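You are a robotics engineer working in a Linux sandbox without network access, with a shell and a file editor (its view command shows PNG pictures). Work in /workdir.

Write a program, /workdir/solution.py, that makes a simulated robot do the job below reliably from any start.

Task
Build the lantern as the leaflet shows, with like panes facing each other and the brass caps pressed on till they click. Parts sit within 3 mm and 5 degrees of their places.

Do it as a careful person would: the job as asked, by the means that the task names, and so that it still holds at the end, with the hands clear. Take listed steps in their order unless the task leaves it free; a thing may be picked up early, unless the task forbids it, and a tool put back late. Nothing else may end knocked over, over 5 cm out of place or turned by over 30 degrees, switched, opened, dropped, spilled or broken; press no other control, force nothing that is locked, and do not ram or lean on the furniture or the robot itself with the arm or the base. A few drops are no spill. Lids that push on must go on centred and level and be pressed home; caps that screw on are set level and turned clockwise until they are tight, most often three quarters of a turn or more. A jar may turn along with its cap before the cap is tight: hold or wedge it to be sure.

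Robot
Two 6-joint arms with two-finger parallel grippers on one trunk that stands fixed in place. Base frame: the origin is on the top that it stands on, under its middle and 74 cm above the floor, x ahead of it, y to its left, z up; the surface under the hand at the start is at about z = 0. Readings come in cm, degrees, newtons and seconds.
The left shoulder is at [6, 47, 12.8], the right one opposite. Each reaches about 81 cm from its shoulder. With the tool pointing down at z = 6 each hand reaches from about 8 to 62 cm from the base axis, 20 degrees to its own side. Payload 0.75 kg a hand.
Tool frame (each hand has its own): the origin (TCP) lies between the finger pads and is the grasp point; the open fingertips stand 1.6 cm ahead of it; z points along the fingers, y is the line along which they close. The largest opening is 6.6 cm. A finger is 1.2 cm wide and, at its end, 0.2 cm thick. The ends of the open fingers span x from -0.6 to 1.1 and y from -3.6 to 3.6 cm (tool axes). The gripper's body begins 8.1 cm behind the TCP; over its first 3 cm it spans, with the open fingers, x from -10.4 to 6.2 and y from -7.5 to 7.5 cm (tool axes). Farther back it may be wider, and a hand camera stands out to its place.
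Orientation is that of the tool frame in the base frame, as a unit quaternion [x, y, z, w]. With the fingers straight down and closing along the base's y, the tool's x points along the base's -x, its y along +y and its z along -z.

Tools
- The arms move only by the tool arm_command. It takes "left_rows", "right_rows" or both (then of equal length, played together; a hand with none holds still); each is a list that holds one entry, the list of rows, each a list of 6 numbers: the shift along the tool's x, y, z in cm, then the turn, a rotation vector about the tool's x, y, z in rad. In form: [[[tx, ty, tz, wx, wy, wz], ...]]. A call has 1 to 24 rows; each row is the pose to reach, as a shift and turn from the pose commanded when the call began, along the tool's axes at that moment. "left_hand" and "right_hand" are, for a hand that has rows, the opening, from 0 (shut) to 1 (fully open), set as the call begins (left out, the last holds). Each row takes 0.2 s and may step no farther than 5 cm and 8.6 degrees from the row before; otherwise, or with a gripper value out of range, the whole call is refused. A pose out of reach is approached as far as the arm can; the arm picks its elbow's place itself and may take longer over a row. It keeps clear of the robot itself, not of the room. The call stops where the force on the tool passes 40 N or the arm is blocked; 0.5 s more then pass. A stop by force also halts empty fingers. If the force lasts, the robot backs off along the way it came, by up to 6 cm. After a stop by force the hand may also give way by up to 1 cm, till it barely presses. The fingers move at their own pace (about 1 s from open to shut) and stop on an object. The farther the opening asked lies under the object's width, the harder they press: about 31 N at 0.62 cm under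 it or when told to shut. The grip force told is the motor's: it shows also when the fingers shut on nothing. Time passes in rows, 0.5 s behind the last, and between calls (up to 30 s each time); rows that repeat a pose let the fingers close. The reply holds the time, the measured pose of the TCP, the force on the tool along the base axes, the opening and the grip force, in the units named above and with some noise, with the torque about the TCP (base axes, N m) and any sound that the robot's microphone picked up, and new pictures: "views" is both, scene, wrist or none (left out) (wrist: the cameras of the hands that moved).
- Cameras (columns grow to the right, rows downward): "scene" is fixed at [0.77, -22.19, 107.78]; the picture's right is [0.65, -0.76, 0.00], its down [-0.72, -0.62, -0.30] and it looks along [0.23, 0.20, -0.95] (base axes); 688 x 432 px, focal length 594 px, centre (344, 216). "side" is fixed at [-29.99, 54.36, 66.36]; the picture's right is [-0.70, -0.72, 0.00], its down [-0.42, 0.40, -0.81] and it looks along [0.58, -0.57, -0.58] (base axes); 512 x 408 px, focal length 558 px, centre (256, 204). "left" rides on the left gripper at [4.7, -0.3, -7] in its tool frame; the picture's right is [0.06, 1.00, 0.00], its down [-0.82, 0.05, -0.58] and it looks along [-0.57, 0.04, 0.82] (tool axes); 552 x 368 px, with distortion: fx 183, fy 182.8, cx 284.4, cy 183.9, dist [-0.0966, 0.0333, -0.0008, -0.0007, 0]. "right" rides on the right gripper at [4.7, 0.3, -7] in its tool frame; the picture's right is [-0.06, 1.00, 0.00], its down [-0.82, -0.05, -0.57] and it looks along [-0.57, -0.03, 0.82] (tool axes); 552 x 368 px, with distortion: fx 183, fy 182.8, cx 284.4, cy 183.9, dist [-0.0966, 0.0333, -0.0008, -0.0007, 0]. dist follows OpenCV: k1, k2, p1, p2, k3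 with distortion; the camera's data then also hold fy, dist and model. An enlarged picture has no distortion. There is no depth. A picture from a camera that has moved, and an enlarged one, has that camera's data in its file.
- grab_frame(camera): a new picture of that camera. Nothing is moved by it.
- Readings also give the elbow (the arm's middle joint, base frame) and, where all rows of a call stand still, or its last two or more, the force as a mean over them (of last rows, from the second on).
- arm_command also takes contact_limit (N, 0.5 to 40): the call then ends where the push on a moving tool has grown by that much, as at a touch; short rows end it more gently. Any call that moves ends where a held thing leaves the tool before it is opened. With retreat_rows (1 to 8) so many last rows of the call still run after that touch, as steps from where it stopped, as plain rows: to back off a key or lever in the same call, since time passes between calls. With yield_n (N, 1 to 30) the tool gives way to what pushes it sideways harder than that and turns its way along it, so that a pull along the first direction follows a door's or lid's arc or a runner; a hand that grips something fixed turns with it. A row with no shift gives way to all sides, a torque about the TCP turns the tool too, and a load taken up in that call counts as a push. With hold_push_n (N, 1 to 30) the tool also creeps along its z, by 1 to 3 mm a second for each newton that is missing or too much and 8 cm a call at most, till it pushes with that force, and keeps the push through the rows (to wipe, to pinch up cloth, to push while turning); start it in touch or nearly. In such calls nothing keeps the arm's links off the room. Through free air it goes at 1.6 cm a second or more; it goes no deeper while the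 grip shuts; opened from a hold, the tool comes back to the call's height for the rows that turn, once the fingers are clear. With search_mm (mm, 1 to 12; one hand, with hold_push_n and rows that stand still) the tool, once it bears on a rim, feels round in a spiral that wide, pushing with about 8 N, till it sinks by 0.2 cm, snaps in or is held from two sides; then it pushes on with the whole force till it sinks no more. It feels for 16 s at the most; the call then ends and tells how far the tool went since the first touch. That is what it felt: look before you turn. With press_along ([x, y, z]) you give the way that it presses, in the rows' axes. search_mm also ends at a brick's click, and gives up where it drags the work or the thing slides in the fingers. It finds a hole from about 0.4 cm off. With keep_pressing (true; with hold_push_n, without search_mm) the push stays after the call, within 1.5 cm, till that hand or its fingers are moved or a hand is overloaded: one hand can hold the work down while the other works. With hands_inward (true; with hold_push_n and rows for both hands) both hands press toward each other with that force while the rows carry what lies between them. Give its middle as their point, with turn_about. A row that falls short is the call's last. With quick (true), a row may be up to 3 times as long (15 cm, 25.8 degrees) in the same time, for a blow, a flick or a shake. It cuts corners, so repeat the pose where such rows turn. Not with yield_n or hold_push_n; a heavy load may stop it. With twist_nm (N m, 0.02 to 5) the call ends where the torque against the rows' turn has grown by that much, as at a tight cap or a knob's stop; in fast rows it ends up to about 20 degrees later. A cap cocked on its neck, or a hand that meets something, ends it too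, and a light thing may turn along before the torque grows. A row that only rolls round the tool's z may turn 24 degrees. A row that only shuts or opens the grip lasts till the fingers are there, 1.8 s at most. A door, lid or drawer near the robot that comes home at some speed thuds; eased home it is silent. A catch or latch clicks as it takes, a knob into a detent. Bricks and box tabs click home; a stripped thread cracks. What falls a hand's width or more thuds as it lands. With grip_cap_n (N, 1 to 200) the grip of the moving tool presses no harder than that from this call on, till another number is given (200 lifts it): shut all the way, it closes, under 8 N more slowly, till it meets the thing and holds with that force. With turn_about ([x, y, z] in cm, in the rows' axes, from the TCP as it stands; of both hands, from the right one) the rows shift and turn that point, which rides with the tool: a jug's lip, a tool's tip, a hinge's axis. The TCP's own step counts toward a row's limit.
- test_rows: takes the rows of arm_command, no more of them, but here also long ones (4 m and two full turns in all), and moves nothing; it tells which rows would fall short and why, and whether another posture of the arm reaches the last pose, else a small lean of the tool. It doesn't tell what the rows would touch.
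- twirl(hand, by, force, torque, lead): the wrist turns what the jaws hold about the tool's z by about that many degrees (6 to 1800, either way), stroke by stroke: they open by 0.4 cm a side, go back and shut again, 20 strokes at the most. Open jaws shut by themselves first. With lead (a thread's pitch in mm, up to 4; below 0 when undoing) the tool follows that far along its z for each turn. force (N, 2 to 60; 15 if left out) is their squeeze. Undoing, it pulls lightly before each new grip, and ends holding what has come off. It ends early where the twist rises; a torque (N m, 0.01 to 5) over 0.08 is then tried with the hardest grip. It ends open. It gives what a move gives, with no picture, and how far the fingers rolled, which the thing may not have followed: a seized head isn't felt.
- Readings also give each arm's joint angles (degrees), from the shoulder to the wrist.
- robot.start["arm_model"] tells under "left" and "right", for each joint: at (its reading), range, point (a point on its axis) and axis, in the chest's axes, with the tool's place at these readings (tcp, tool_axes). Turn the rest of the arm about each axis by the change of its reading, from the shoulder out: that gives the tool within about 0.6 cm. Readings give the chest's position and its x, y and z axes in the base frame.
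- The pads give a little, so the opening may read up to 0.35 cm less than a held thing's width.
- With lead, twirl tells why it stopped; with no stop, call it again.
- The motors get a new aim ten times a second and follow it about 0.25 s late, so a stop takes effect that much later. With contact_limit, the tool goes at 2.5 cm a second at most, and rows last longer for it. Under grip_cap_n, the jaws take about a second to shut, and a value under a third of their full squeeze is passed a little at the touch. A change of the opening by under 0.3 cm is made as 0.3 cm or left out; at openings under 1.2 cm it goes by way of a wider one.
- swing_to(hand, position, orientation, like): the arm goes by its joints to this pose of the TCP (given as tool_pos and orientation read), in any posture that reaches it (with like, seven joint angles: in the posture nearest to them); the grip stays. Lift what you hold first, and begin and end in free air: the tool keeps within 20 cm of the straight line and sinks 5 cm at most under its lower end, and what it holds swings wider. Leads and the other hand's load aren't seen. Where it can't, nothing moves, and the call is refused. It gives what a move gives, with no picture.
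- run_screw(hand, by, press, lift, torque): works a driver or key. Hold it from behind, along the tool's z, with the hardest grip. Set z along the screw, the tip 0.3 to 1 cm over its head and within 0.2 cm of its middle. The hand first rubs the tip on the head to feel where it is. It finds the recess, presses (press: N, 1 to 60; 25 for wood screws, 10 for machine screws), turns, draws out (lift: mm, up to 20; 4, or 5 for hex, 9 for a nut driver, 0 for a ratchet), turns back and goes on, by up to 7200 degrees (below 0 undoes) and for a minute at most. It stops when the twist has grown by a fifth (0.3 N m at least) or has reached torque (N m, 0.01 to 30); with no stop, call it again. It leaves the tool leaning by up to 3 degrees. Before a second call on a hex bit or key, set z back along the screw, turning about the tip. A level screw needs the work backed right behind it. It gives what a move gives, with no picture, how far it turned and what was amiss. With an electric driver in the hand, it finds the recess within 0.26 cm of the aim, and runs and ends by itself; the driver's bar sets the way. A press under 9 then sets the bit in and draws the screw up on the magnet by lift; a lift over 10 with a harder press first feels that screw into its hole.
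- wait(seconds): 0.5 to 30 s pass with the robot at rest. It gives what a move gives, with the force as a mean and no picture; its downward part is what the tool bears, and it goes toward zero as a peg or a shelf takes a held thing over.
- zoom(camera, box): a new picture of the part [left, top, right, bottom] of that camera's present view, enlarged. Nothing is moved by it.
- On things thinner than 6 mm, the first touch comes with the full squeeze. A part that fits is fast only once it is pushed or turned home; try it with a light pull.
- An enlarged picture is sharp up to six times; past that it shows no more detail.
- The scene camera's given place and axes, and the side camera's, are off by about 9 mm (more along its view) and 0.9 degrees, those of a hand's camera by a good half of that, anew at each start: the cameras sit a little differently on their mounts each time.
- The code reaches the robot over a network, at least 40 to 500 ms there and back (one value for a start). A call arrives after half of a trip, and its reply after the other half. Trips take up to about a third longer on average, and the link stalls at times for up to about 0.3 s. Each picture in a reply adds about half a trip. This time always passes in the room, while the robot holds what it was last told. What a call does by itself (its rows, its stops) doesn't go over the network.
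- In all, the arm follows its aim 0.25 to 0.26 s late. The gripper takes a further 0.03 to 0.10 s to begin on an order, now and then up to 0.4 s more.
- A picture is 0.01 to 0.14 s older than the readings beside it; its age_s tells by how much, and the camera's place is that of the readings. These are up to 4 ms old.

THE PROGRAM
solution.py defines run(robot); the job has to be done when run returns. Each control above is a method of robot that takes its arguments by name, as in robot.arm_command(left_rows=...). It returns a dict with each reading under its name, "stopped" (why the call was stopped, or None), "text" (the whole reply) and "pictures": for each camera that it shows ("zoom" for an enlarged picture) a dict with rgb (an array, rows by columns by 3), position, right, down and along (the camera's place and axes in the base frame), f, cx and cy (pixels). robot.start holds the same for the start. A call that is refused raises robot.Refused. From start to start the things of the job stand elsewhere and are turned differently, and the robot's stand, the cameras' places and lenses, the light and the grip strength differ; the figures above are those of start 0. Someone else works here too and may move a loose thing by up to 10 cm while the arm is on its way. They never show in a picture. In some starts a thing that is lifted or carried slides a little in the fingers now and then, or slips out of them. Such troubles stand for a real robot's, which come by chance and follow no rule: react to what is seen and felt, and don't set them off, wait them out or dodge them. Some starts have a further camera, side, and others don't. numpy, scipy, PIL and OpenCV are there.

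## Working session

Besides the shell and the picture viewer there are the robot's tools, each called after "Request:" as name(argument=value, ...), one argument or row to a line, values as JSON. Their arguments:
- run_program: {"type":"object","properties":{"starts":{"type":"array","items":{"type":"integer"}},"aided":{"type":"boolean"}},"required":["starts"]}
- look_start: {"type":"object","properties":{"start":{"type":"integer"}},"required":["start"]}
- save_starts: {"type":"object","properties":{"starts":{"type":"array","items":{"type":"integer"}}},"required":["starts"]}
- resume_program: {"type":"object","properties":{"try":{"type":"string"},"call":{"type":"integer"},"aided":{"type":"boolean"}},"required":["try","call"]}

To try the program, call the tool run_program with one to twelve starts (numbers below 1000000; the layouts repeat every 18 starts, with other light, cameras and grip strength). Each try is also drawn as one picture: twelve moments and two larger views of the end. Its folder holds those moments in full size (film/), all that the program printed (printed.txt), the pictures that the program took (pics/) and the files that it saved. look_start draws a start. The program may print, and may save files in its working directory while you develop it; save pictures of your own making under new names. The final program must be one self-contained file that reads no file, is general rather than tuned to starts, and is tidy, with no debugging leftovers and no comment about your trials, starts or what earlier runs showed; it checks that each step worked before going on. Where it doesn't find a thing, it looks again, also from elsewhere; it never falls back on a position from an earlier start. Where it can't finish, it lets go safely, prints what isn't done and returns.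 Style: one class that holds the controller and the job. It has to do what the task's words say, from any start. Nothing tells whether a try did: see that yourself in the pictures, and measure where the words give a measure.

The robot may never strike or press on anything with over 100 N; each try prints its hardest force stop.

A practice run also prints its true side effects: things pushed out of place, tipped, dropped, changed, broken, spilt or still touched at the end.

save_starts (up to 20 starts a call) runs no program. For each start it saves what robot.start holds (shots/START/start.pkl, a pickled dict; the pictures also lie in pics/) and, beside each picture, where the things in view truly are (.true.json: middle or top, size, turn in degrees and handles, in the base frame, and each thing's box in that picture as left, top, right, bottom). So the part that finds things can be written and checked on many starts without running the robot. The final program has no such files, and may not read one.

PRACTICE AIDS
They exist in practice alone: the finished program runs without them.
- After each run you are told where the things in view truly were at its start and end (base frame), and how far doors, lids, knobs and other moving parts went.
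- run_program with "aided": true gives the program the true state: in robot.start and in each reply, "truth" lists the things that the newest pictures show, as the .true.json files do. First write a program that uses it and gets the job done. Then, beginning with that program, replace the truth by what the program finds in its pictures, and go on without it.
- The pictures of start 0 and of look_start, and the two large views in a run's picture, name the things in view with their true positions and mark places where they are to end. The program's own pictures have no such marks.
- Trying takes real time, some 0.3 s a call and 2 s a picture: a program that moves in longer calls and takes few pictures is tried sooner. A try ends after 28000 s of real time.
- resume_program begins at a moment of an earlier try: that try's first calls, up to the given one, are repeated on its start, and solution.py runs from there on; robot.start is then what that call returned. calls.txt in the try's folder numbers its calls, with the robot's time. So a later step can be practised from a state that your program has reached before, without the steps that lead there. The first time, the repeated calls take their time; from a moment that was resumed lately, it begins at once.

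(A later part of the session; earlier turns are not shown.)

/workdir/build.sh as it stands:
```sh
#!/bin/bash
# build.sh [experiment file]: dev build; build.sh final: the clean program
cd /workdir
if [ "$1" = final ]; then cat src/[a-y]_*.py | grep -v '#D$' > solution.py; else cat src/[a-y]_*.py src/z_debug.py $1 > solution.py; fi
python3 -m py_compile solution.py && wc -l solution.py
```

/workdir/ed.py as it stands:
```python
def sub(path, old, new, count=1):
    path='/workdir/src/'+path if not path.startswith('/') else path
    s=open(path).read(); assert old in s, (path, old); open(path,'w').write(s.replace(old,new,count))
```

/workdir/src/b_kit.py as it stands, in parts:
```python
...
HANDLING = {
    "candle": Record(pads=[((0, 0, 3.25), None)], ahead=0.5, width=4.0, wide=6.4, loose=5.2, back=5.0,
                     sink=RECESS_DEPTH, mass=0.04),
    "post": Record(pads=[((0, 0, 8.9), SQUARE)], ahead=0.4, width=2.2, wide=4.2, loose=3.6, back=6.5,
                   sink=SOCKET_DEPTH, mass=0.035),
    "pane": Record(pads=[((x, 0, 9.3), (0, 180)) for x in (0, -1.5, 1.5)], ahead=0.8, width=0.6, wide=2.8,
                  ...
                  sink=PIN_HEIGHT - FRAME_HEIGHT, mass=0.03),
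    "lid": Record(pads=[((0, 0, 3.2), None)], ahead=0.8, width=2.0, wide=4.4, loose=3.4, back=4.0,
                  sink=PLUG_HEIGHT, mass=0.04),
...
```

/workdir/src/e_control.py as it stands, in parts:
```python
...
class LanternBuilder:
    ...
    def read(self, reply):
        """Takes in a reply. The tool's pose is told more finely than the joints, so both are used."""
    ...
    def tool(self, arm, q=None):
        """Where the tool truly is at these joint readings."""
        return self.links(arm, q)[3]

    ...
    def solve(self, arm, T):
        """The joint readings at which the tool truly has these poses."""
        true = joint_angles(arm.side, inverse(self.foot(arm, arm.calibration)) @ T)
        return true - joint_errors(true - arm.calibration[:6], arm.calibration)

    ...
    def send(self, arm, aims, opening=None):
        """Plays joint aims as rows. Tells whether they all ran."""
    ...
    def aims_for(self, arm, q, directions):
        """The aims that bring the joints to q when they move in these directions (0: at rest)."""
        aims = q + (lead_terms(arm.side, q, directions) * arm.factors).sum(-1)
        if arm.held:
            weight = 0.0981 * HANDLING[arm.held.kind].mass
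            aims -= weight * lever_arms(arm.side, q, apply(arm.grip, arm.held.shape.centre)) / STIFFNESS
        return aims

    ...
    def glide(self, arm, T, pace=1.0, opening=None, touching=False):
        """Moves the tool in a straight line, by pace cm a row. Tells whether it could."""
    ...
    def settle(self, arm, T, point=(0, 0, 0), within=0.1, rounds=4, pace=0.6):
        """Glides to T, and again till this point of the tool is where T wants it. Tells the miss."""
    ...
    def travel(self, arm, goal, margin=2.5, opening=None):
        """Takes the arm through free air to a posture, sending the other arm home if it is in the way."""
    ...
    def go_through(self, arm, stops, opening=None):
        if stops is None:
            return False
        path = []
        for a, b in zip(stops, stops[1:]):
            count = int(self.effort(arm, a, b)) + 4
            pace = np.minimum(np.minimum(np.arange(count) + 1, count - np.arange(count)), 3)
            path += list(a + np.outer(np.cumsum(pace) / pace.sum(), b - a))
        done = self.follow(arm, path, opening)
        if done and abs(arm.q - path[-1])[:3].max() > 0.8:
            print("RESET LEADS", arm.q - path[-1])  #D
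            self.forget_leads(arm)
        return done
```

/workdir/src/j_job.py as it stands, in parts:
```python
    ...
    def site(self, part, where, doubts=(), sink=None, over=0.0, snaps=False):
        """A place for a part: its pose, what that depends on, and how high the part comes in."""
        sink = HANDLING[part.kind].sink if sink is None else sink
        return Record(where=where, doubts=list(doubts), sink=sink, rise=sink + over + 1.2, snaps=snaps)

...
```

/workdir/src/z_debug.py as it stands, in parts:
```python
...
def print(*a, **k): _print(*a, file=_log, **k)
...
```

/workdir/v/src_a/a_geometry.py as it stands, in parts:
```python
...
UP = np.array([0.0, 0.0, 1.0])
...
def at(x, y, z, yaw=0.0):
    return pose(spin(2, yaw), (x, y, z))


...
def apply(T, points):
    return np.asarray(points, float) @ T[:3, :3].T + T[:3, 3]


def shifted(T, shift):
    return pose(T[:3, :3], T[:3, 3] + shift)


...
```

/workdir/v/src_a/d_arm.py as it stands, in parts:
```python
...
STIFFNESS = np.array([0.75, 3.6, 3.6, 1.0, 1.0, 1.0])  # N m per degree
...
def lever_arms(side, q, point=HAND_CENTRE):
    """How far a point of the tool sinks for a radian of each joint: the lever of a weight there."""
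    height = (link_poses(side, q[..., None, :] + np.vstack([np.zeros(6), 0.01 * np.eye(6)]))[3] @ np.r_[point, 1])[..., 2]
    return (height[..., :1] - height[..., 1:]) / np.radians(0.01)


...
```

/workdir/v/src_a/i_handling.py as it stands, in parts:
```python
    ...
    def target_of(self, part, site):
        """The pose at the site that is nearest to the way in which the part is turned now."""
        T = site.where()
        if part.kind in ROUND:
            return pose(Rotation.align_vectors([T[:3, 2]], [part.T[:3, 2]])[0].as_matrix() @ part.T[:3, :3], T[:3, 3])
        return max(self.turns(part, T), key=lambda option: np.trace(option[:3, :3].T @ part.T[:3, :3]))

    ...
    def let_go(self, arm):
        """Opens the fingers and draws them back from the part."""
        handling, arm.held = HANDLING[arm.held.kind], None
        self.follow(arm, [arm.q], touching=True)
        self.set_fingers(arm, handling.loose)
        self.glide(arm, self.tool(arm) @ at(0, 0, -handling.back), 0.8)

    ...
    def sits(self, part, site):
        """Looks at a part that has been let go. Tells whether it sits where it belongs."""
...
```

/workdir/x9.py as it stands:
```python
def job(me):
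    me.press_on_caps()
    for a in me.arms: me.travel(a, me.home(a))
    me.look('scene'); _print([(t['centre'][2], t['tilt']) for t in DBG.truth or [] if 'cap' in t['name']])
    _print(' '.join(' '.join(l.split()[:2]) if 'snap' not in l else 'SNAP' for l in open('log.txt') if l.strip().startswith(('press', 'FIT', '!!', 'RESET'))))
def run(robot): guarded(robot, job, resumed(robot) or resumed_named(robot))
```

```bash
cd /workdir && ls runs | tail -20; d=$(ls -d runs/030*); echo $d; grep -E 'FIT|press|snap|down|shut|entered|truth cap|!!' $d/log.txt | cut -c1-170 | head -120
```

```text
020_start201
020_start202
020_start203
020_start204
020_start205
021_start200
021_start201
021_start202
021_start203
021_start204
021_start205
022_start201
023_start201
024_start201
025_start201
026_start201
027_start201
028_start204
029_start119
030_start124
runs/030_start124
FIT cap [-14.13 -17.93   1.51] ('right', np.float64(0.74), array([ 0.,  0., -1.]), array([-0.59, -0.81, -0.  ]))
      truth cap [-14.1 -17.9   2.4] yaw 78.0 tilt 0 | est [-14.11 -17.94   2.51] yaw 1.7 tilt 0.9
   shut 1.68
      truth cap [-4.8 -4.9 19.2] yaw 136.0 tilt 1 | est [-4.84 -4.88 19.35] yaw 59.9 tilt 0.2
      truth cap [-5.  -5.1 18.5] yaw 136.0 tilt 1 | est [-5.01 -5.06 18.71] yaw 59.8 tilt 0.2
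   entered [-0.08 -0.08 -0.68] [11.7 16.8  6. ]
      truth cap [-5.  -5.  17.2] yaw 136.0 tilt 1 | est [-4.99 -5.04 17.38] yaw 59.8 tilt 0.6
   down [-0.03  0.    0.22] [ 4.9  7.4 15.7]
   press 9 [-5.02 -5.06 18.14] [ 4.9  7.4 15.7]
  !! t=791 None ['heard: snap']
   press 12 [-5.07 -5.11 18.03] [ 5.7  7.6 20.4]
  <press> t=789..791 cpu 0.0 -> None
FIT cap [ 3.03 13.11  1.45] ('left', np.float64(1.27), array([ 0.1 , -0.24, -0.97]), array([ 0.37, -0.89,  0.26]))
      truth cap [ 3.  13.1  2.4] yaw -42.0 tilt 0 | est [ 2.97 13.11  2.45] yaw -0.6 tilt 0.6
   shut 1.68
      truth cap [-5.2  4.9 19.3] yaw 22.0 tilt 0 | est [-5.21  4.86 19.43] yaw 59.7 tilt 0.2
      truth cap [-5.   5.  18.7] yaw 22.0 tilt 0 | est [-4.99  5.04 18.85] yaw 59.7 tilt 0.2
   entered [-0.02  0.04 -0.65] [  8.8 -16.9   8. ]
      truth cap [-4.8  5.  17.2] yaw 22.0 tilt 0 | est [-4.81  5.03 17.38] yaw 59.6 tilt 0.3
   down [ 0.16 -0.02  0.22] [ 2.4 -8.5 13.7]
   press 9 [-5.06  5.08 18.38] [ 2.4 -8.5 13.7]
  !! t=845 None ['heard: snap']
   press 12 [-5.14  5.12 18.2 ] [  5.2 -11.4  19.9]
  <press> t=843..845 cpu 0.0 -> None
FIT cap [-9.82 -0.61  1.63] ('right', np.float64(1.49), array([ 0.26,  0.04, -0.97]), array([0.95, 0.16, 0.26]))
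      truth cap [-10.   -0.6   2.5] yaw -46.0 tilt 10 | est [-9.99 -0.6   2.61] yaw -0.2 tilt 9.5
   shut 1.7
      truth cap [ 5.  -5.  19.1] yaw -45.0 tilt 1 | est [ 5.03 -5.   19.27] yaw 0.1 tilt 0.3
      truth cap [ 5.1 -5.  18.8] yaw -45.0 tilt 0 | est [ 5.08 -4.96 18.87] yaw 0.2 tilt 0.5
   entered [ 0.08  0.02 -0.69] [14.1 15.6  6.6]
      truth cap [ 5.2 -4.9 17.2] yaw -45.0 tilt 1 | est [ 5.18 -4.93 17.35] yaw 0.4 tilt 0.5
   down [0.14 0.08 0.19] [ 2.   1.8 10.9]
   press 9 [ 4.96 -5.03 18.25] [ 2.   1.8 10.9]
  !! t=900 None ['heard: snap']
   press 12 [ 4.88 -5.06 18.12] [ 4.4  4.3 18.3]
  <press> t=898..900 cpu 0.0 -> None
FIT cap [ 10.99 -46.49   0.91] ('right', np.float64(2.9), array([-0.02, -0.8 , -0.6 ]), array([-0.01, -0.6 ,  0.8 ]))
      truth cap [ 11.  -45.5   0.9] yaw 1.0 tilt 90 | est [ 10.99 -45.44   0.97] yaw -178.9 tilt 86.7
   shut 1.67
      truth cap [ 5.1  5.2 19.1] yaw -8.0 tilt 3 | est [ 5.08  5.15 19.24] yaw 89.8 tilt 2.0
      truth cap [ 5.1  4.9 18.6] yaw -8.0 tilt 1 | est [ 5.09  4.89 18.75] yaw 89.3 tilt 0.5
   entered [ 0.08  0.04 -0.7 ] [-1.8 -3.8  3.4]
      truth cap [ 5.2  5.1 17.2] yaw -7.0 tilt 0 | est [ 5.13  5.01 17.34] yaw 90.0 tilt 0.6
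   down [0.06 0.04 0.19] [ 5.  13.6 10.6]
   press 9 [ 4.21  5.02 18.06] [ 5.  13.6 10.6]
  !! t=966 None ['heard: snap']
   press 12 [ 4.18  5.   17.93] [-2.9 -3.9 13.4]
  <press> t=963..966 cpu 0.0 -> None
```

```bash
cd /workdir && diff v/src_a/i_handling.py src/i_handling.py; diff v/src_a/j_job.py src/j_job.py
```

```text
165c165
<         part.haunts = [part.T]
---
>         part.haunts, self.heard = [part.T], ""
172a173,174
>         if seated and site.snaps:
>             self.press(arm)
175,176c177,178
<         if seated and self.sits(part, site):
<             part.misses = []
---
>         if site.snaps and self.snapped():
>             part.T, part.lost = self.target_of(part, site), False
178,179c180,181
<         part.lost = True
<         return False
---
>         part.lost = not (seated and self.sits(part, site))
>         return not part.lost and not site.snaps
181,194c183,185
<     def press(self, cap, site):
<         """Presses on a cap's dome with the fingertips, harder each time, till it is heard to snap."""
<         dome = Record(kind="dome", T=cap.T, misses=cap.misses)
<         plan = self.plan(dome, [cap.T], 0)
<         if plan is None:
<             return
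<         arm, handling = plan.arm, HANDLING["dome"]
<         cap.misses.append((arm, plan.grasp))
<         if not self.travel(arm, self.solve(arm, cap.T @ plan.grasp @ at(0, 0, -handling.back)), 2.0, handling.wide):
<             return
<         over, tip = self.target_of(cap, site) @ plan.grasp, (0, 0, handling.ahead)
<         self.settle(arm, over, tip, 0.08)
<         self.glide(arm, shifted(over, -0.7 * UP), 0.2, touching=True)
<         levers = lever_arms(arm.side, arm.q, tip) / 100
---
>     def press(self, arm):
>         """Pushes the held part straight down, ever harder, till it is heard to snap."""
>         levers = lever_arms(arm.side, arm.q, apply(arm.grip, (0, 0, 0))) / 100
196,200c187,191
<         for force in range(6, 28, 3):
<             print("   press", force, apply(self.tool(arm), tip) - apply(over, tip), arm.force)  #D
<             sunk = (apply(over, tip) - apply(self.tool(arm), tip))[2] > 1.2
<             ramp = rest + np.outer(force - np.array([2, 1, 0]), levers / STIFFNESS)
<             if self.snapped() or sunk or np.linalg.norm(arm.force) > 35 or not self.send(arm, ramp):
---
>         for forces in ((3, 6, 9), (10, 11, 12), (14, 15, 16), (18, 19, 20), (22, 23, 24)):
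>             print("   press", forces[-1], self.tool(arm)[:3, 3], arm.force)  #D
>             if self.snapped() or not arm.held or np.linalg.norm(arm.force) > 32:
>                 break
>             if not self.send(arm, rest + np.outer(forces, levers / STIFFNESS)):
202,203d192
<         self.glide(arm, shifted(self.tool(arm), 1.0 * UP), 0.5, touching=True)
<         self.glide(arm, self.tool(arm) @ at(0, 0, -handling.back), touching=True)
4c4
<     def site(self, part, where, doubts=(), sink=None, over=0.0):
---
>     def site(self, part, where, doubts=(), sink=None, over=0.0, snaps=False):
7c7
<         return Record(where=where, doubts=list(doubts), sink=sink, rise=sink + over + 1.2)
---
>         return Record(where=where, doubts=list(doubts), sink=sink, rise=sink + over + 1.2, snaps=snaps)
54c54,55
<             self.carry(part, plan, stop)
---
>             if self.carry(part, plan, stop):
>                 part.misses = []
62c63
<             if self.is_at(part, site):
---
>             if self.is_at(part, site) and not site.snaps:
70c71
<             elif self.carry(part, plan, site) or (part.kind == "cap" and self.snapped()):
---
>             elif self.carry(part, plan, site):
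106c107
<                          self.base_doubt() + self.frame_doubt() + self.post_doubts([corner]))
---
>                          self.base_doubt() + self.frame_doubt() + self.post_doubts([corner]), snaps=True)
179,191d179
<     def press_on_cap(self, cap, corner):
<         site, self.heard = self.pin_site(cap, corner), ""
<         for _ in range(4):
<             if not self.snapped() and self.fit(cap, site) and not self.snapped():
<                 self.press(cap, site)
<                 cap.placed = self.snapped() or self.sits(cap, site)
<             if self.snapped():
<                 cap.T, cap.lost = self.target_of(cap, site), False
<                 return True
<             if cap.lost and cap.T is None:
<                 break
<         return False
< 
198c186,187
<         return all([self.press_on_cap(self.caps[k], corner) for k, corner in sorted(enumerate(corners), key=costs.get)])
---
>         return all([self.fit(self.caps[k], self.pin_site(self.caps[k], corner))
>                     for k, corner in sorted(enumerate(corners), key=costs.get)])
```

```bash
cd /workdir && d=$(ls -d runs/029*); echo $d; grep -E 'FIT|press|snap|down|shut|entered|truth cap|!!|sits' $d/log.txt | cut -c1-150 | head -170
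```

```text
runs/029_start119
FIT cap [ 12.25 -42.03   0.14] ('right', np.float64(0.79), array([-0.,  0., -1.]), array([ 0.03, -1.  , -0.  ]))
      truth cap [ 12.2 -42.1   1. ] yaw -135.0 tilt 0 | est [ 12.22 -42.03   1.13] yaw 2.9 tilt 0.6
   shut 1.68
      truth cap [-5.  -4.9 19.3] yaw -63.0 tilt 1 | est [-5.05 -4.85 19.42] yaw 75.1 tilt 0.4
      truth cap [-4.9 -5.  18.6] yaw -63.0 tilt 0 | est [-4.95 -4.94 18.78] yaw 75.1 tilt 0.1
   entered [ 0.01  0.09 -0.69] [ 1.2  2.1 11.9]
      truth cap [-4.9 -4.9 17.2] yaw -63.0 tilt 0 | est [-4.96 -4.86 17.35] yaw 75.1 tilt 0.3
   down [-0.02  0.06  0.21] [ 0.5  3.8 12.5]
   press 9 [-5.   -4.86 18.17] [ 0.5  3.8 12.5]
   press 12 [-4.99 -4.97 17.92] [ 1.   1.3 15.5]
   press 16 [-5.04 -5.04 17.75] [-4.2 -6.2 10.5]
   press 20 [-5.04 -5.03 17.74] [ 0.2  1.2 19.8]
   press 24 [-5.04 -5.02 17.72] [ 5.   8.5 33.3]
  <press> t=726..732 cpu 0.0 -> None
      truth cap [-5.  -5.1 17.2] yaw -52.0 tilt 0 | est [-5.   -4.96 17.38] yaw 75.2 tilt 0.0
   sits cap 0.64 [-0.03 -0.    0.24  0.03  0.    0.  ]
  <sits> t=736..736 cpu 0.5 -> True
FIT cap [-5.   -4.96 16.38] ('right', np.float64(0.65), array([ 0., -0., -1.]), array([-0.78,  0.63, -0.  ]))
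      truth cap [-5.  -5.1 17.2] yaw -52.0 tilt 0 | est [-5.01 -4.98 17.37] yaw 75.1 tilt 0.5
   shut 1.72
      truth cap [-4.9 -5.  18.7] yaw -37.0 tilt 1 | est [-4.97 -4.95 18.83] yaw 89.8 tilt 0.6
      truth cap [-5.  -5.  18.7] yaw -37.0 tilt 0 | est [-5.04 -4.96 18.82] yaw 89.8 tilt 0.1
   entered [ 0.01  0.02 -0.7 ] [0.2 1.7 9.9]
      truth cap [-5.  -5.  17.2] yaw -37.0 tilt 0 | est [-5.03 -4.9  17.33] yaw 89.8 tilt 0.6
   down [-0.02  0.06  0.19] [ 4.6  6.3 15.7]
   press 9 [-5.05 -4.95 18.23] [ 4.6  6.3 15.7]
   press 12 [-5.11 -5.06 18.  ] [ 3.2  5.6 17. ]
   press 16 [-5.16 -5.18 17.75] [-4.  -6.7 10.3]
   press 20 [-5.15 -5.15 17.72] [-1.1 -0.8 18.7]
   press 24 [-5.13 -5.16 17.71] [ 2.1  4.1 26.9]
  <press> t=777..784 cpu 0.0 -> None
  !! t=786 None ['heard: snap']
FIT cap [  0.29 -27.6    1.46] ('right', np.float64(0.9), array([-0., -0., -1.]), array([ 0.99,  0.1 , -0.  ]))
      truth cap [  0.3 -27.7   2.4] yaw 174.0 tilt 0 | est [  0.29 -27.61   2.46] yaw 2.2 tilt 0.7
   shut 1.72
      truth cap [ 5.  -5.  19.5] yaw -23.0 tilt 0 | est [ 5.   -4.82 19.62] yaw 165.1 tilt 0.4
      truth cap [ 5.1 -5.  18.5] yaw -23.0 tilt 1 | est [ 5.07 -4.87 18.64] yaw 165.1 tilt 0.1
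   entered [-0.02 -0.03 -0.7 ] [14.  16.3  6.5]
      truth cap [ 5.1 -5.  17.2] yaw -23.0 tilt 0 | est [ 5.07 -4.84 17.32] yaw 165.2 tilt 0.3
   down [0.06 0.01 0.19] [-11.5 -13.9  -2.3]
   press 9 [ 5.03 -4.94 18.26] [-11.5 -13.9  -2.3]
   press 12 [ 5.   -4.98 18.07] [ 1.   0.8 14.6]
   press 16 [ 4.99 -4.99 17.76] [ 7.3  7.7 22.9]
   press 20 [ 4.95 -5.03 17.77] [ 1.7  1.8 22. ]
  !! t=831 stopped in row 3 (right hand): the force on the tool passed its limit at 40 N (the readings are from after the stop); the commanded pose is
  <press> t=825..832 cpu 0.0 -> None
      truth cap [ 5.  -5.1 17.2] yaw -17.0 tilt 0 | est [ 5.04 -4.91 17.29] yaw 165.2 tilt 0.0
   sits cap 0.61 [ 0.05 -0.08  0.17  0.03  0.02 -0.  ]
  <sits> t=836..836 cpu 0.8 -> True
FIT cap [ 5.04 -4.91 16.29] ('right', np.float64(0.76), array([ 0.,  0., -1.]), array([-1.  , -0.06, -0.  ]))
      truth cap [ 5.  -5.1 17.2] yaw -17.0 tilt 0 | est [ 4.99 -4.9  17.29] yaw 165.2 tilt 0.1
   shut 1.68
  !! t=854 stopped in row 6 (right hand): the held thing left the tool; the commanded pose is now the measured one ['stopped in row 6 (right hand): th
FIT cap [ 5.03 -4.89 16.34] ('right', np.float64(0.74), array([ 0., -0., -1.]), array([-0.72,  0.7 , -0.  ]))
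      truth cap [ 5.1 -5.1 17.2] yaw -21.0 tilt 0 | est [ 4.99 -4.87 17.33] yaw 165.2 tilt 0.1
   shut 1.68
      truth cap [ 5.  -4.8 18.5] yaw -172.0 tilt 0 | est [ 5.01 -4.71 18.59] yaw 15.1 tilt 0.3
      truth cap [ 5.  -5.  18.6] yaw -171.0 tilt 0 | est [ 4.95 -4.86 18.66] yaw 15.1 tilt 0.1
   entered [ 0.05 -0.02 -0.73] [14.6 17.1  6. ]
      truth cap [ 5.1 -5.  17.2] yaw -171.0 tilt 0 | est [ 5.02 -4.83 17.3 ] yaw 15.1 tilt 0.3
   down [0.03 0.03 0.17] [13.8 16.5  5.8]
   press 9 [ 5.12 -4.96 18.41] [13.8 16.5  5.8]
   press 12 [ 5.04 -5.1  18.26] [-1.8 -3.  11.2]
   press 16 [ 5.06 -5.07 18.16] [ 4.2  4.5 17.6]
   press 20 [ 5.06 -5.13 17.77] [ 3.5  3.6 20. ]
   press 24 [ 5.07 -5.11 17.76] [ 8.9 10.  29.6]
  <press> t=901..907 cpu 0.0 -> None
      truth cap [ 5.  -5.1 17.2] yaw -173.0 tilt 0 | est [ 5.03 -4.98 17.16] yaw 15.1 tilt 0.1
   sits cap 0.54 [ 0.03 -0.12  0.03  0.03 -0.07 -0.  ]
  <sits> t=911..911 cpu 0.8 -> True
FIT cap [ 5.03 -4.98 16.16] ('right', np.float64(0.89), array([-0., -0., -1.]), array([ 0.36,  0.93, -0.  ]))
      truth cap [ 5.  -5.1 17.2] yaw -173.0 tilt 0 | est [ 4.98 -5.02 17.16] yaw 15.2 tilt 0.5
   shut 1.64
      truth cap [ 5.  -4.9 19.5] yaw -18.0 tilt 1 | est [ 5.01 -4.77 19.56] yaw 165.1 tilt 0.3
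      truth cap [ 5.1 -5.1 18.7] yaw -18.0 tilt 1 | est [ 5.08 -4.97 18.81] yaw 165.2 tilt 0.0
   entered [-0.02 -0.03 -0.69] [14.3 16.7  4.8]
      truth cap [ 5.  -5.1 17.2] yaw -18.0 tilt 1 | est [ 4.98 -4.99 17.33] yaw 165.2 tilt 0.4
   down [-0.06 -0.03  0.2 ] [-1.8 -1.9  4.7]
   press 9 [ 5.   -4.98 18.12] [-1.8 -1.9  4.7]
   press 12 [ 4.97 -5.02 18.02] [ 1.2  1.  14.2]
   press 16 [ 4.95 -5.08 17.76] [ 3.9  4.5 19. ]
   press 20 [ 4.94 -5.12 17.76] [-0.5  0.5 21.5]
   press 24 [ 4.94 -5.12 17.75] [ 6.2  8.1 31.4]
  <press> t=939..945 cpu 0.0 -> None
  !! t=947 None ['heard: snap']
FIT cap [ 16.04 -29.02   0.15] ('right', np.float64(1.1), array([-0.26, -0.02, -0.97]), array([-0.96, -0.08,  0.26]))
      truth cap [ 16.  -29.1   1. ] yaw -111.0 tilt 0 | est [ 16.02 -29.02   1.14] yaw -2.8 tilt 1.8
   shut 1.68
      truth cap [-4.9  5.2 19.1] yaw 90.0 tilt 2 | est [-4.96  5.28 19.24] yaw -164.7 tilt 1.3
      truth cap [-4.9  5.  18.5] yaw 90.0 tilt 1 | est [-4.98  5.09 18.66] yaw -164.6 tilt 0.2
   entered [-0.07 -0.05 -0.69] [ 4.2  8.8 -1.1]
      truth cap [-4.9  5.  17.2] yaw 91.0 tilt 1 | est [-5.02  5.13 17.33] yaw -164.3 tilt 1.0
   down [0.01 0.05 0.19] [-3.4 -9.1  0.5]
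   press 9 [-5.13  5.06 18.35] [-3.4 -9.1  0.5]
   press 12 [-5.16  4.93 18.19] [-2.4 -5.1 10.6]
   press 16 [-5.21  4.83 17.75] [ 3.2  7.4 17.7]
   press 20 [-5.23  4.8  17.73] [ 3.1  4.2 19.6]
   press 24 [-5.25  4.77 17.71] [-2.  -5.8 20.3]
  <press> t=990..997 cpu 0.0 -> None
      truth cap [-5.   4.9 17.2] yaw 95.0 tilt 0 | est [-5.04  5.06 17.33] yaw -164.2 tilt 0.0
   sits cap 0.72 [-0.01 -0.01  0.18 -0.03  0.02 -0.  ]
  <sits> t=1002..1002 cpu 0.6 -> True
FIT cap [-5.04  5.06 16.33] ('left', np.float64(0.72), array([-0., -0., -1.]), array([ 0.49,  0.87, -0.  ]))
      truth cap [-5.   4.9 17.2] yaw 95.0 tilt 0 | est [-5.01  5.08 17.33] yaw -164.3 tilt 0.2
   shut 1.72
      truth cap [-5.   5.1 19.3] yaw -89.0 tilt 0 | est [-5.08  5.18 19.38] yaw 15.0 tilt 0.3
      truth cap [-5.   4.9 18.6] yaw -89.0 tilt 1 | est [-5.08  5.02 18.73] yaw 15.0 tilt 0.1
   entered [ 0.04  0.   -0.67] [  8.8 -17.9   7.5]
      truth cap [-5.   5.  17.2] yaw -89.0 tilt 1 | est [-5.07  5.05 17.32] yaw 15.1 tilt 0.7
   down [0.02 0.01 0.19] [ 4.2 -8.8 12.4]
   press 9 [-5.04  5.   18.35] [ 4.2 -8.8 12.4]
   press 12 [-5.05  5.   18.33] [ 2.  -4.  15.6]
   press 16 [-5.08  5.14 17.78] [ 2.5 -5.1 17. ]
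   press 20 [-5.09  5.13 17.78] [ 1.2 -0.8 20. ]
   press 24 [-5.07  5.12 17.78] [  6.7 -15.2  33.1]
  <press> t=1050..1056 cpu 0.0 -> None
  !! t=1058 None ['heard: snap']
FIT cap [  2.83 -10.12   1.57] ('right', np.float64(1.55), array([ 0.02,  0.47, -0.88]), array([0.04, 0.88, 0.47]))
      truth cap [  2.8 -10.2   2.5] yaw -126.0 tilt 9 | est [  2.85 -10.14   2.56] yaw 2.1 tilt 2.0
   shut 1.68
      truth cap [ 5.   5.1 19.2] yaw 172.0 tilt 7 | est [ 4.93  5.15 19.25] yaw -59.9 tilt 0.4
      truth cap [ 5.1  5.  18.7] yaw 171.0 tilt 8 | est [ 5.02  5.11 18.79] yaw -60.2 tilt 0.1
   entered [ 0.15  0.03 -0.69] [2.5 4.4 8.7]
      truth cap [ 5.1  5.  17.2] yaw 172.0 tilt 2 | est [ 5.04  5.08 17.31] yaw -60.3 tilt 0.8
   down [0.02 0.01 0.17] [-2.3 -1.8  5.3]
   press 9 [ 4.61  4.87 18.09] [-2.3 -1.8  5.3]
  !! t=1113 None ['heard: snap']
   press 12 [ 4.53  4.74 17.96] [-3.1 -4.7 10.6]
  <press> t=1111..1113 cpu 0.0 -> None
```

```bash
cd /workdir && diff v/src_a/b_kit.py src/b_kit.py; diff v/src_a/h_planning.py src/h_planning.py; grep -h -E 'press [0-9]|snap' runs/018_start119/log.txt runs/021_start201/log.txt | cut -c1-120 | head -70
```

```text
70d69
<     "dome": Record(pads=[((0, 0, 2.5), None)], ahead=1.6, wide=0.45, loose=0.45, back=2.5, sink=0),
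   press 6 [-0.01 -0.   -0.41] [-1.4 -1.9  5.6]
   press 12 [-0.03 -0.03 -0.45] [ 1.4  4.  14.5]
  !! t=756 None ['heard: snap']
   press 18 [-0.08 -0.12 -0.54] [ 6.6 10.3 26.5]
   press 6 [-0.07 -0.02 -0.31] [11.  11.7  4.8]
  !! t=804 None ['heard: snap']
   press 12 [-0.12 -0.16 -0.52] [ 5.9  8.6 18.8]
   press 6 [-0.   -0.05 -0.31] [  8.2 -15.1   6.5]
   press 12 [ 0.   -0.   -0.35] [ 0.6 -0.3 11.7]
  !! t=874 None ['heard: snap']
   press 18 [-0.06  0.1  -0.46] [-3.8  7.2 12.1]
   press 6 [-0.02  0.08 -0.31] [ 12.  -16.    7.6]
   press 12 [-0.06  0.17 -0.46] [ 7.6 -9.  18.7]
   press 18 [-0.1   0.25 -0.46] [ 1.6 -0.8 19.4]
   press 24 [-0.09  0.31 -0.5 ] [ 10.9 -12.6  34.7]
  !! t=975 stopped in row 3 (left hand): the force on the tool passed its limit at 40 N (the readings are from after the
  !! t=815 None ['heard: snap']
  !! t=887 None ['heard: snap']
  !! t=940 None ['heard: snap']
   press 6 [ 0.03  0.03 -0.25] [ 9.4 13.3  4.7]
   press 9 [-0.09 -0.1  -0.43] [ 4.2  7.4 15.9]
   press 12 [-0.15 -0.11 -0.47] [ 0.9  4.8 17.4]
   press 15 [-0.15 -0.11 -0.46] [ 4.   6.8 21.8]
   press 18 [-0.22 -0.21 -0.48] [ 0.6  0.5 21.3]
   press 21 [-0.22 -0.21 -0.49] [ 2.5  5.5 27.6]
   press 6 [ 0.01 -0.04 -0.32] [10.3 15.1  6.4]
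   press 9 [-0.15 -0.09 -0.43] [ 1.9  3.8 11.6]
   press 12 [-0.19 -0.12 -0.46] [-1.1 -1.7 12.2]
   press 15 [-0.21 -0.12 -0.46] [ 8.  12.8 25.5]
   press 18 [-0.33 -0.29 -0.43] [-5.7 -8.9 14.3]
   press 21 [-0.28 -0.22 -0.47] [-0.7 -0.2 24. ]
   press 24 [-0.3  -0.24 -0.47] [ 5.7  7.4 31. ]
   press 6 [-0.05  0.03 -0.32] [13.5 15.7  6.9]
   press 9 [-0.11 -0.16 -0.38] [ 3.5  4.3 12.5]
   press 12 [-0.12 -0.19 -0.48] [-1.6 -1.2 13.8]
   press 15 [-0.14 -0.22 -0.46] [ 2.4  3.3 19. ]
   press 18 [-0.16 -0.21 -0.49] [12.  14.3 30. ]
   press 6 [-0.04 -0.16 -0.37] [13.9 16.   7.1]
   press 9 [-0.14 -0.25 -0.47] [-1.2 -0.6 10.9]
   press 12 [-0.14 -0.35 -0.51] [ 3.6  5.1 17.8]
   press 15 [-0.13 -0.35 -0.52] [ 1.7  1.7 18.7]
   press 18 [-0.14 -0.35 -0.53] [10.3 12.  29.4]
```

```bash
cd /workdir && cat ed.py && python3 - <<'EOF'
from ed import sub
sub('src/b_kit.py', '''    "lid": Record(pads=[((0, 0, 3.2), None)]''', '''    "dome": Record(pads=[((0, 0, 2.5), None)], ahead=1.6, wide=0.45, loose=0.45, back=2.5, sink=0),
    "lid": Record(pads=[((0, 0, 3.2), None)]''')
s = open('src/i_handling.py').read()
i = s.index('        if seated and site.snaps:\n')
s = s[:i] + '''        if seated and site.snaps:
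            self.press(arm, apply(arm.grip, (0, 0, 0)), 0.3, 15)
        if arm.held is part:
            self.let_go(arm)
        if not (site.snaps and self.snapped()):
            part.lost = not (seated and self.sits(part, site))
        if site.snaps and not part.lost and not self.snapped():
            self.press_dome(part, site)
        if site.snaps and self.snapped():
            part.T, part.lost = self.target_of(part, site), False
            return True
        return not part.lost and not site.snaps

    def press(self, arm, point, give, most):
        """Pushes straight down with this point of the tool, ever harder, till a snap is heard or it gives way."""
        levers = lever_arms(arm.side, arm.q, point) / 100
        rest, start = self.aims_for(arm, arm.q, np.sign(levers)), apply(self.tool(arm), point)[2]
        for force in range(6, most + 1, 3):
            print("   press", force, apply(self.tool(arm), point), arm.force)  #D
            if self.snapped() or start - apply(self.tool(arm), point)[2] > give or np.linalg.norm(arm.force) > 28:
                break
            if not self.send(arm, rest + np.outer(force - np.array([2, 1, 0]), levers / STIFFNESS)):
                break

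    def press_dome(self, cap, site):
        """Where the grip slides before the cap snaps, the fingertips press on its dome."""
        plan = self.plan(Record(kind="dome", T=cap.T, misses=cap.misses), [cap.T], 0)
        if plan is None:
            return
        arm, handling = plan.arm, HANDLING["dome"]
        cap.misses.append((arm, plan.grasp))
        over, tip, back = self.target_of(cap, site) @ plan.grasp, (0, 0, handling.ahead), at(0, 0, -handling.back)
        if self.travel(arm, self.solve(arm, over @ back), 2.0, handling.wide):
            self.settle(arm, over, tip, 0.08)
            self.glide(arm, shifted(over, -0.7 * UP), 0.2, touching=True)
            self.press(arm, tip, 0.8, 21)
            self.glide(arm, shifted(self.tool(arm), 1.0 * UP), 0.5, touching=True)
            self.glide(arm, self.tool(arm) @ back, touching=True)

    def snapped(self):
        return "snap" in self.heard or "click" in self.heard
'''
open('src/i_handling.py', 'w').write(s)
sub('src/e_control.py', '''        if done and abs(arm.q - path[-1])[:3].max() > 0.8:''', '''        if done and np.linalg.norm((self.tool(arm) - self.tool(arm, path[-1]))[:3, 3]) > 1.1:''')
EOF
grep -h "RESET" runs/02*/log.txt runs/030*/log.txt | head; ./build.sh x9.py
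```

```text
def sub(path, old, new, count=1):
    path='/workdir/src/'+path if not path.startswith('/') else path
    s=open(path).read(); assert old in s, (path, old); open(path,'w').write(s.replace(old,new,count))
RESET LEADS [-1.09 -0.03  0.18  0.6  -0.02 -0.61]
RESET LEADS [ 0.03  0.23 -0.83 -0.02  0.15  0.06]
1946 solution.pyTraceback (most recent call last):
  File "<stdin>", line 2, in <module>
  File "/workdir/ed.py", line 3, in sub
    s=open(path).read(); assert old in s, (path, old); open(path,'w').write(s.replace(old,new,count))
      ~~~~^^^^^^
FileNotFoundError: [Errno 2] No such file or directory: '/workdir/src/src/b_kit.py'
```

Request:
resume_program(
  try="018_start119",
  call=390,
  aided=true,
)

```text
start 119: the program ran to its end; ended at 1023 s after 192 calls; force stops 2, the hardest at 40 N; side effects: none; picture: runs/031_start119/film.png
truly, at the start (base frame, cm): battery candle middle [21.6, -2.1, 4.4], turned -149.0 degrees; grooved post middle [42.0, 33.0, 8.8], turned -90.0 degrees; grooved post middle [42.0, 26.5, 8.8], turned -90.0 degrees; grooved post middle [42.0, 20.0, 8.8], turned -90.0 degrees; grooved post middle [42.0, 13.5, 8.8], turned -90.0 degrees; orange resin pane middle [41.0, -19.5, 6.6], turned 0.0 degrees; teal resin pane middle [41.0, -25.7, 6.6], turned 0.0 degrees; orange resin pane middle [41.0, -31.9, 6.6], turned 0.0 degrees; teal resin pane middle [41.0, -38.1, 6.6], turned 0.0 degrees; lantern top frame middle [28.0, 25.0, 3.0], turned -90.0 degrees; lantern lid middle [13.6, -14.6, 2.1], turned 97.0 degrees; brass cap middle [45.7, -45.0, 1.0], turned -135.0 degrees; brass cap middle [33.8, -30.6, 2.4], turned 173.0 degrees; brass cap middle [36.3, -13.1, 2.5], turned -127.0 degrees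; brass cap middle [49.5, -32.0, 1.0], turned -111.0 degrees; lantern base middle [33.5, -3.0, 2.9], turned -90.0 degrees
truly, at the end (base frame, cm): battery candle middle [33.5, -2.9, 5.5], turned -116.0 degrees; grooved post middle [28.5, 2.0, 9.8], turned -90.0 degrees; grooved post middle [38.5, -8.0, 9.8], turned 90.0 degrees; grooved post middle [28.5, -8.0, 9.8], turned 1.0 degrees; grooved post middle [38.5, 2.0, 9.8], turned 180.0 degrees; orange resin pane middle [33.6, 2.0, 9.4], turned 0.0 degrees; teal resin pane middle [38.5, -3.0, 9.4], turned 90.0 degrees; orange resin pane middle [33.5, -7.9, 9.4], turned 0.0 degrees; teal resin pane middle [28.5, -3.0, 9.4], turned 90.0 degrees; lantern top frame middle [33.5, -2.9, 15.4], turned 90.0 degrees; lantern lid middle [13.6, -14.6, 2.1], turned 97.0 degrees; brass cap middle [28.5, -8.0, 17.1], turned -100.0 degrees; brass cap middle [38.5, -8.0, 17.2], turned 17.0 degrees; brass cap middle [38.5, 2.0, 17.1], turned 171.0 degrees; brass cap middle [28.5, 2.0, 17.1], turned 92.0 degrees; red t-shirt middle [61.8, 37.7, 3.1], its own corners (two of the hem, then the upper outer ends) [[69.5, 38.4, 0.1], [62.3, 37.4, 0.1], [56.7, 47.8, 0.1], [67.2, 30.2, 0.1]], the middle of its top edge [53.3, 40.1, 0.5], 20% lying open
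[(17.1, 0), (17.2, 0), (17.1, 0), (17.1, 0)]
FIT cap press 9 press 12 press 16 press 20 press 24 !! t=736 FIT cap press 9 press 12 press 16 press 20 SNAP press 24 FIT cap press 9 press 12 press 16 press 20 press 24 !! t=835 FIT cap press 9 press 12 press 16 press 20 press 24 SNAP FIT cap press 9 press 12 SNAP press 16 FIT cap RESET LEADS press 9 press 12 press 16 SNAP press 20 RESET LEADS
[] snaps 4 cpu 57
```

```bash
cd /workdir && grep -h "RESET" runs/031*/log.txt; python3 - <<'EOF'
from ed import sub
sub('b_kit.py', '''    "lid": Record(pads=[((0, 0, 3.2), None)]''', '''    "dome": Record(pads=[((0, 0, 2.5), None)], ahead=1.6, wide=0.45, loose=0.45, back=2.5, sink=0),
    "lid": Record(pads=[((0, 0, 3.2), None)]''')
s = open('src/i_handling.py').read()
i = s.index('        if seated and site.snaps:\n')
s = s[:i] + '''        if seated and site.snaps:
            self.press(arm, apply(arm.grip, (0, 0, 0)), 0.3, 15)
        if arm.held is part:
            self.let_go(arm)
        if not (site.snaps and self.snapped()):
            part.lost = not (seated and self.sits(part, site))
        if site.snaps and not part.lost and not self.snapped():
            self.press_dome(part, site)
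        if site.snaps and self.snapped():
            part.T, part.lost = self.target_of(part, site), False
            return True
        return not part.lost and not site.snaps

    def press(self, arm, point, give, most):
        """Pushes straight down with this point of the tool, ever harder, till a snap is heard or it gives way."""
        levers = lever_arms(arm.side, arm.q, point) / 100
        rest, start = self.aims_for(arm, arm.q, np.sign(levers)), apply(self.tool(arm), point)[2]
        for force in range(6, most + 1, 3):
            print("   press", force, apply(self.tool(arm), point), arm.force)  #D
            if self.snapped() or start - apply(self.tool(arm), point)[2] > give or np.linalg.norm(arm.force) > 28:
                break
            if not self.send(arm, rest + np.outer(force - np.array([2, 1, 0]), levers / STIFFNESS)):
                break

    def press_dome(self, cap, site):
        """Where the grip slides before the cap snaps, the fingertips press on its dome."""
        plan = self.plan(Record(kind="dome", T=cap.T, misses=cap.misses), [cap.T], 0)
        if plan is None:
            return
        arm, handling = plan.arm, HANDLING["dome"]
        cap.misses.append((arm, plan.grasp))
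        over, tip, back = self.target_of(cap, site) @ plan.grasp, (0, 0, handling.ahead), at(0, 0, -handling.back)
        if self.travel(arm, self.solve(arm, over @ back), 2.0, handling.wide):
            self.settle(arm, over, tip, 0.08)
            self.glide(arm, shifted(over, -0.7 * UP), 0.2, touching=True)
            self.press(arm, tip, 0.8, 21)
            self.glide(arm, shifted(self.tool(arm), 1.0 * UP), 0.5, touching=True)
            self.glide(arm, self.tool(arm) @ back, touching=True)

    def snapped(self):
        return "snap" in self.heard or "click" in self.heard
'''
open('src/i_handling.py', 'w').write(s)
sub('e_control.py', '''        if done and abs(arm.q - path[-1])[:3].max() > 0.8:''', '''        if done and np.linalg.norm((self.tool(arm) - self.tool(arm, path[-1]))[:3, 3]) > 1.1:''')
EOF
./build.sh x9.py; grep -c press_dome solution.py
```

```text
RESET LEADS [-1.02  0.58 -0.02  0.79 -0.21 -1.09]
RESET LEADS [-0.81  0.17  0.3   0.88 -0.38 -0.79]
1965 solution.py
2
```

Request:
resume_program(
  try="018_start119",
  call=390,
  aided=true,
)

```text
start 119: the program ran to its end; ended at 936 s after 137 calls; force stops 0; side effects: none; picture: runs/032_start119/film.png
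truly, at the start (base frame, cm): battery candle middle [21.6, -2.1, 4.4], turned -149.0 degrees; grooved post middle [42.0, 33.0, 8.8], turned -90.0 degrees; grooved post middle [42.0, 26.5, 8.8], turned -90.0 degrees; grooved post middle [42.0, 20.0, 8.8], turned -90.0 degrees; grooved post middle [42.0, 13.5, 8.8], turned -90.0 degrees; orange resin pane middle [41.0, -19.5, 6.6], turned 0.0 degrees; teal resin pane middle [41.0, -25.7, 6.6], turned 0.0 degrees; orange resin pane middle [41.0, -31.9, 6.6], turned 0.0 degrees; teal resin pane middle [41.0, -38.1, 6.6], turned 0.0 degrees; lantern top frame middle [28.0, 25.0, 3.0], turned -90.0 degrees; lantern lid middle [13.6, -14.6, 2.1], turned 97.0 degrees; brass cap middle [45.7, -45.0, 1.0], turned -135.0 degrees; brass cap middle [33.8, -30.6, 2.4], turned 173.0 degrees; brass cap middle [36.3, -13.1, 2.5], turned -127.0 degrees; brass cap middle [49.5, -32.0, 1.0], turned -111.0 degrees; lantern base middle [33.5, -3.0, 2.9], turned -90.0 degrees
truly, at the end (base frame, cm): battery candle middle [33.5, -2.9, 5.5], turned -116.0 degrees; grooved post middle [28.5, 2.0, 9.8], turned -90.0 degrees; grooved post middle [38.5, -8.0, 9.8], turned 90.0 degrees; grooved post middle [28.5, -7.9, 9.8], turned 1.0 degrees; grooved post middle [38.5, 2.0, 9.8], turned 180.0 degrees; orange resin pane middle [33.5, 2.0, 9.4], turned 0.0 degrees; teal resin pane middle [38.5, -3.0, 9.4], turned 90.0 degrees; orange resin pane middle [33.6, -7.9, 9.4], turned 0.0 degrees; teal resin pane middle [28.5, -2.9, 9.4], turned 90.0 degrees; lantern top frame middle [33.5, -2.9, 15.4], turned 90.0 degrees; lantern lid middle [13.6, -14.6, 2.1], turned 97.0 degrees; brass cap middle [28.5, -7.9, 17.1], turned -50.0 degrees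; brass cap middle [38.5, -8.0, 17.1], turned 53.0 degrees; brass cap middle [38.5, 2.0, 17.1], turned 172.0 degrees; brass cap middle [28.5, 2.0, 17.1], turned -179.0 degrees; red t-shirt middle [61.8, 37.7, 3.1], its own corners (two of the hem, then the upper outer ends) [[69.5, 38.4, 0.1], [62.3, 37.4, 0.1], [56.7, 47.8, 0.1], [67.2, 30.2, 0.1]], the middle of its top edge [53.3, 40.1, 0.5], 20% lying open
[(17.1, 0), (17.1, 0), (17.1, 0), (17.1, 0)]
FIT cap press 6 press 9 press 12 press 15 press 6 SNAP press 9 FIT cap press 6 press 9 press 6 press 9 SNAP press 12 FIT cap press 6 press 9 press 12 SNAP press 15 FIT cap press 6 press 9 press 12 SNAP press 15
[] snaps 4 cpu 49
```

```bash
cd /workdir && ./build.sh final && rm -rf v/src_b && cp -r src v/src_b
```

```text
1809 solution.py
```

Request:
run_program(
  starts=[206,207,208],
)

```text
start 206: the program ran to its end; ended at 1169 s after 622 calls; force stops 0; side effects: none; picture: runs/033_start206/film.png
truly, at the start (base frame, cm): battery candle middle [14.2, -16.1, 4.4], turned -111.0 degrees; grooved post middle [37.0, 28.0, 8.8], turned -90.0 degrees; grooved post middle [37.0, 21.5, 8.8], turned -90.0 degrees; grooved post middle [37.0, 15.0, 8.8], turned -90.0 degrees; grooved post middle [37.0, 8.5, 8.8], turned -90.0 degrees; orange resin pane middle [36.0, -24.5, 6.6], turned 0.0 degrees; teal resin pane middle [36.0, -30.7, 6.6], turned 0.0 degrees; orange resin pane middle [36.0, -36.9, 6.6], turned 0.0 degrees; teal resin pane middle [36.0, -43.1, 6.6], turned 0.0 degrees; lantern top frame middle [23.0, 20.0, 3.0], turned -90.0 degrees; lantern lid middle [11.8, -33.3, 2.9], turned -169.0 degrees; brass cap middle [45.6, -36.3, 1.0], turned 120.0 degrees; brass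 cap middle [29.0, -32.7, 2.4], turned -44.0 degrees; brass cap middle [29.4, 10.7, 2.4], turned -47.0 degrees; brass cap middle [17.9, -9.8, 2.4], turned -1.0 degrees; lantern base middle [28.5, -8.0, 2.9], turned -90.0 degrees
truly, at the end (base frame, cm): battery candle middle [28.6, -8.0, 5.5], turned -108.0 degrees; grooved post middle [33.6, -12.9, 9.8], turned 90.0 degrees; grooved post middle [23.6, -13.0, 9.8], turned 1.0 degrees; grooved post middle [23.5, -3.0, 9.8], turned -90.0 degrees; grooved post middle [33.5, -2.9, 9.8], turned -180.0 degrees; orange resin pane middle [28.6, -2.9, 9.4], turned 0.0 degrees; teal resin pane middle [33.6, -7.9, 9.4], turned 90.0 degrees; orange resin pane middle [28.6, -12.9, 9.4], turned 0.0 degrees; teal resin pane middle [23.6, -7.9, 9.4], turned 90.0 degrees; lantern top frame middle [28.6, -7.9, 15.4], turned 91.0 degrees; lantern lid middle [28.6, -7.9, 17.4], turned -127.0 degrees; brass cap middle [33.6, -12.9, 17.1], turned 105.0 degrees; brass cap middle [23.6, -13.0, 17.1], turned -117.0 degrees; brass cap middle [23.5, -3.0, 17.1], turned 144.0 degrees; brass cap middle [33.5, -2.9, 17.1], turned -28.0 degrees; red t-shirt middle [56.7, 32.7, 3.1], its own corners (two of the hem, then the upper outer ends) [[64.5, 33.4, 0.1], [57.3, 32.4, 0.1], [51.7, 42.8, 0.1], [62.1, 25.2, 0.1]], the middle of its top edge [48.3, 35.1, 0.5], 20% lying open
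The lantern is built.

start 207: the program ran to its end; ended at 2536 s after 1227 calls; force stops 14, the hardest at 42 N; side effects: none; picture: runs/033_start207/film.png
truly, at the start (base frame, cm): battery candle middle [10.1, 3.4, 3.0], turned -50.0 degrees; grooved post middle [37.0, 33.0, 8.8], turned -90.0 degrees; grooved post middle [37.0, 26.5, 8.8], turned -90.0 degrees; grooved post middle [37.0, 20.0, 8.8], turned -90.0 degrees; grooved post middle [37.0, 13.5, 8.8], turned -90.0 degrees; orange resin pane middle [36.0, -19.5, 6.6], turned 0.0 degrees; teal resin pane middle [36.0, -25.7, 6.6], turned 0.0 degrees; orange resin pane middle [36.0, -31.9, 6.6], turned 0.0 degrees; teal resin pane middle [36.0, -38.1, 6.6], turned 0.0 degrees; lantern top frame middle [23.0, 25.0, 3.0], turned -90.0 degrees; lantern lid middle [24.5, -37.9, 3.5], turned -144.0 degrees; brass cap middle [22.0, -22.6, 2.4], turned 14.0 degrees; brass cap middle [12.2, -17.5, 1.0], turned -13.0 degrees; brass cap middle [18.0, -0.9, 2.4], turned 6.0 degrees; brass cap middle [36.2, -44.8, 1.0], turned 125.0 degrees; lantern base middle [28.5, -3.0, 2.9], turned -90.0 degrees
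truly, at the end (base frame, cm): battery candle middle [28.2, -1.5, 5.5], turned 18.0 degrees; grooved post middle [23.3, 3.6, 9.8], turned -90.0 degrees; grooved post middle [33.3, 3.5, 9.8], turned 179.0 degrees; grooved post middle [33.1, -6.6, 9.8], turned 88.0 degrees; grooved post middle [23.1, -6.1, 9.9], turned 179.0 degrees; orange resin pane middle [28.2, 3.6, 9.4], turned -1.0 degrees; teal resin pane middle [33.2, -1.5, 9.4], turned 90.0 degrees; orange resin pane middle [27.5, -7.1, 9.4], turned 10.0 degrees; teal resin pane middle [23.6, -1.9, 9.4], turned 110.0 degrees; lantern top frame middle [21.0, -11.3, 7.7], turned 168.0 degrees; lantern lid middle [24.5, -37.9, 3.5], turned -144.0 degrees; brass cap middle [37.6, -15.2, 2.4], turned -31.0 degrees; brass cap middle [31.6, -1.9, 5.1], turned 91.0 degrees; brass cap middle [33.4, 2.0, 15.6], turned -51.0 degrees; brass cap middle [24.4, 0.4, 5.1], turned 31.0 degrees; red t-shirt middle [56.9, 37.5, 3.1], its own corners (two of the hem, then the upper outer ends) [[64.5, 38.4, 0.1], [57.3, 37.4, 0.2], [51.7, 47.8, 0.1], [62.2, 30.2, 0.1]], the middle of its top edge [48.3, 40.1, 0.5], 20% lying open
Not done: press the caps on, put the lid on.

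start 208: the program ran to its end; ended at 1046 s after 560 calls; force stops 0; side effects: none; picture: runs/033_start208/film.png
truly, at the start (base frame, cm): battery candle middle [27.9, 13.6, 4.4], turned 134.0 degrees; grooved post middle [37.0, 33.0, 8.8], turned -90.0 degrees; grooved post middle [37.0, 26.5, 8.8], turned -90.0 degrees; grooved post middle [37.0, 20.0, 8.8], turned -90.0 degrees; grooved post middle [37.0, 13.5, 8.8], turned -90.0 degrees; orange resin pane middle [36.0, -19.5, 6.6], turned 0.0 degrees; teal resin pane middle [36.0, -25.7, 6.6], turned 0.0 degrees; orange resin pane middle [36.0, -31.9, 6.6], turned 0.0 degrees; teal resin pane middle [36.0, -38.1, 6.6], turned 0.0 degrees; lantern top frame middle [23.0, 25.0, 3.0], turned -90.0 degrees; lantern lid middle [11.1, -31.5, 2.8], turned 86.0 degrees; brass cap middle [39.1, 5.6, 2.4], turned 177.0 degrees; brass cap middle [9.1, -18.8, 0.9], turned -79.0 degrees; brass cap middle [21.0, -42.2, 2.4], turned 147.0 degrees; brass cap middle [46.3, -26.7, 1.0], turned -75.0 degrees; lantern base middle [28.5, -3.0, 2.9], turned -90.0 degrees
truly, at the end (base frame, cm): battery candle middle [28.5, -3.0, 5.5], turned -136.0 degrees; grooved post middle [23.5, 2.1, 9.8], turned -90.0 degrees; grooved post middle [33.5, 2.1, 9.8], turned -180.0 degrees; grooved post middle [33.5, -7.9, 9.8], turned 90.0 degrees; grooved post middle [23.5, -7.9, 9.8], turned 0.0 degrees; orange resin pane middle [28.5, 2.1, 9.4], turned 0.0 degrees; teal resin pane middle [33.5, -2.9, 9.4], turned 90.0 degrees; orange resin pane middle [28.6, -7.9, 9.4], turned 0.0 degrees; teal resin pane middle [23.5, -2.9, 9.4], turned 90.0 degrees; lantern top frame middle [28.5, -2.9, 15.4],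 turned -90.0 degrees; lantern lid middle [28.5, -2.9, 17.4], turned 176.0 degrees; brass cap middle [23.5, 2.1, 17.1], turned 134.0 degrees; brass cap middle [33.5, 2.1, 17.1], turned 79.0 degrees; brass cap middle [23.5, -7.9, 17.1], turned -88.0 degrees; brass cap middle [33.5, -7.9, 17.1], turned -60.0 degrees; red t-shirt middle [56.7, 37.7, 3.1], its own corners (two of the hem, then the upper outer ends) [[64.5, 38.4, 0.1], [57.3, 37.4, 0.1], [51.6, 47.8, 0.1], [62.1, 30.2, 0.1]], the middle of its top edge [48.3, 40.1, 0.5], 20% lying open
The lantern is built.
```

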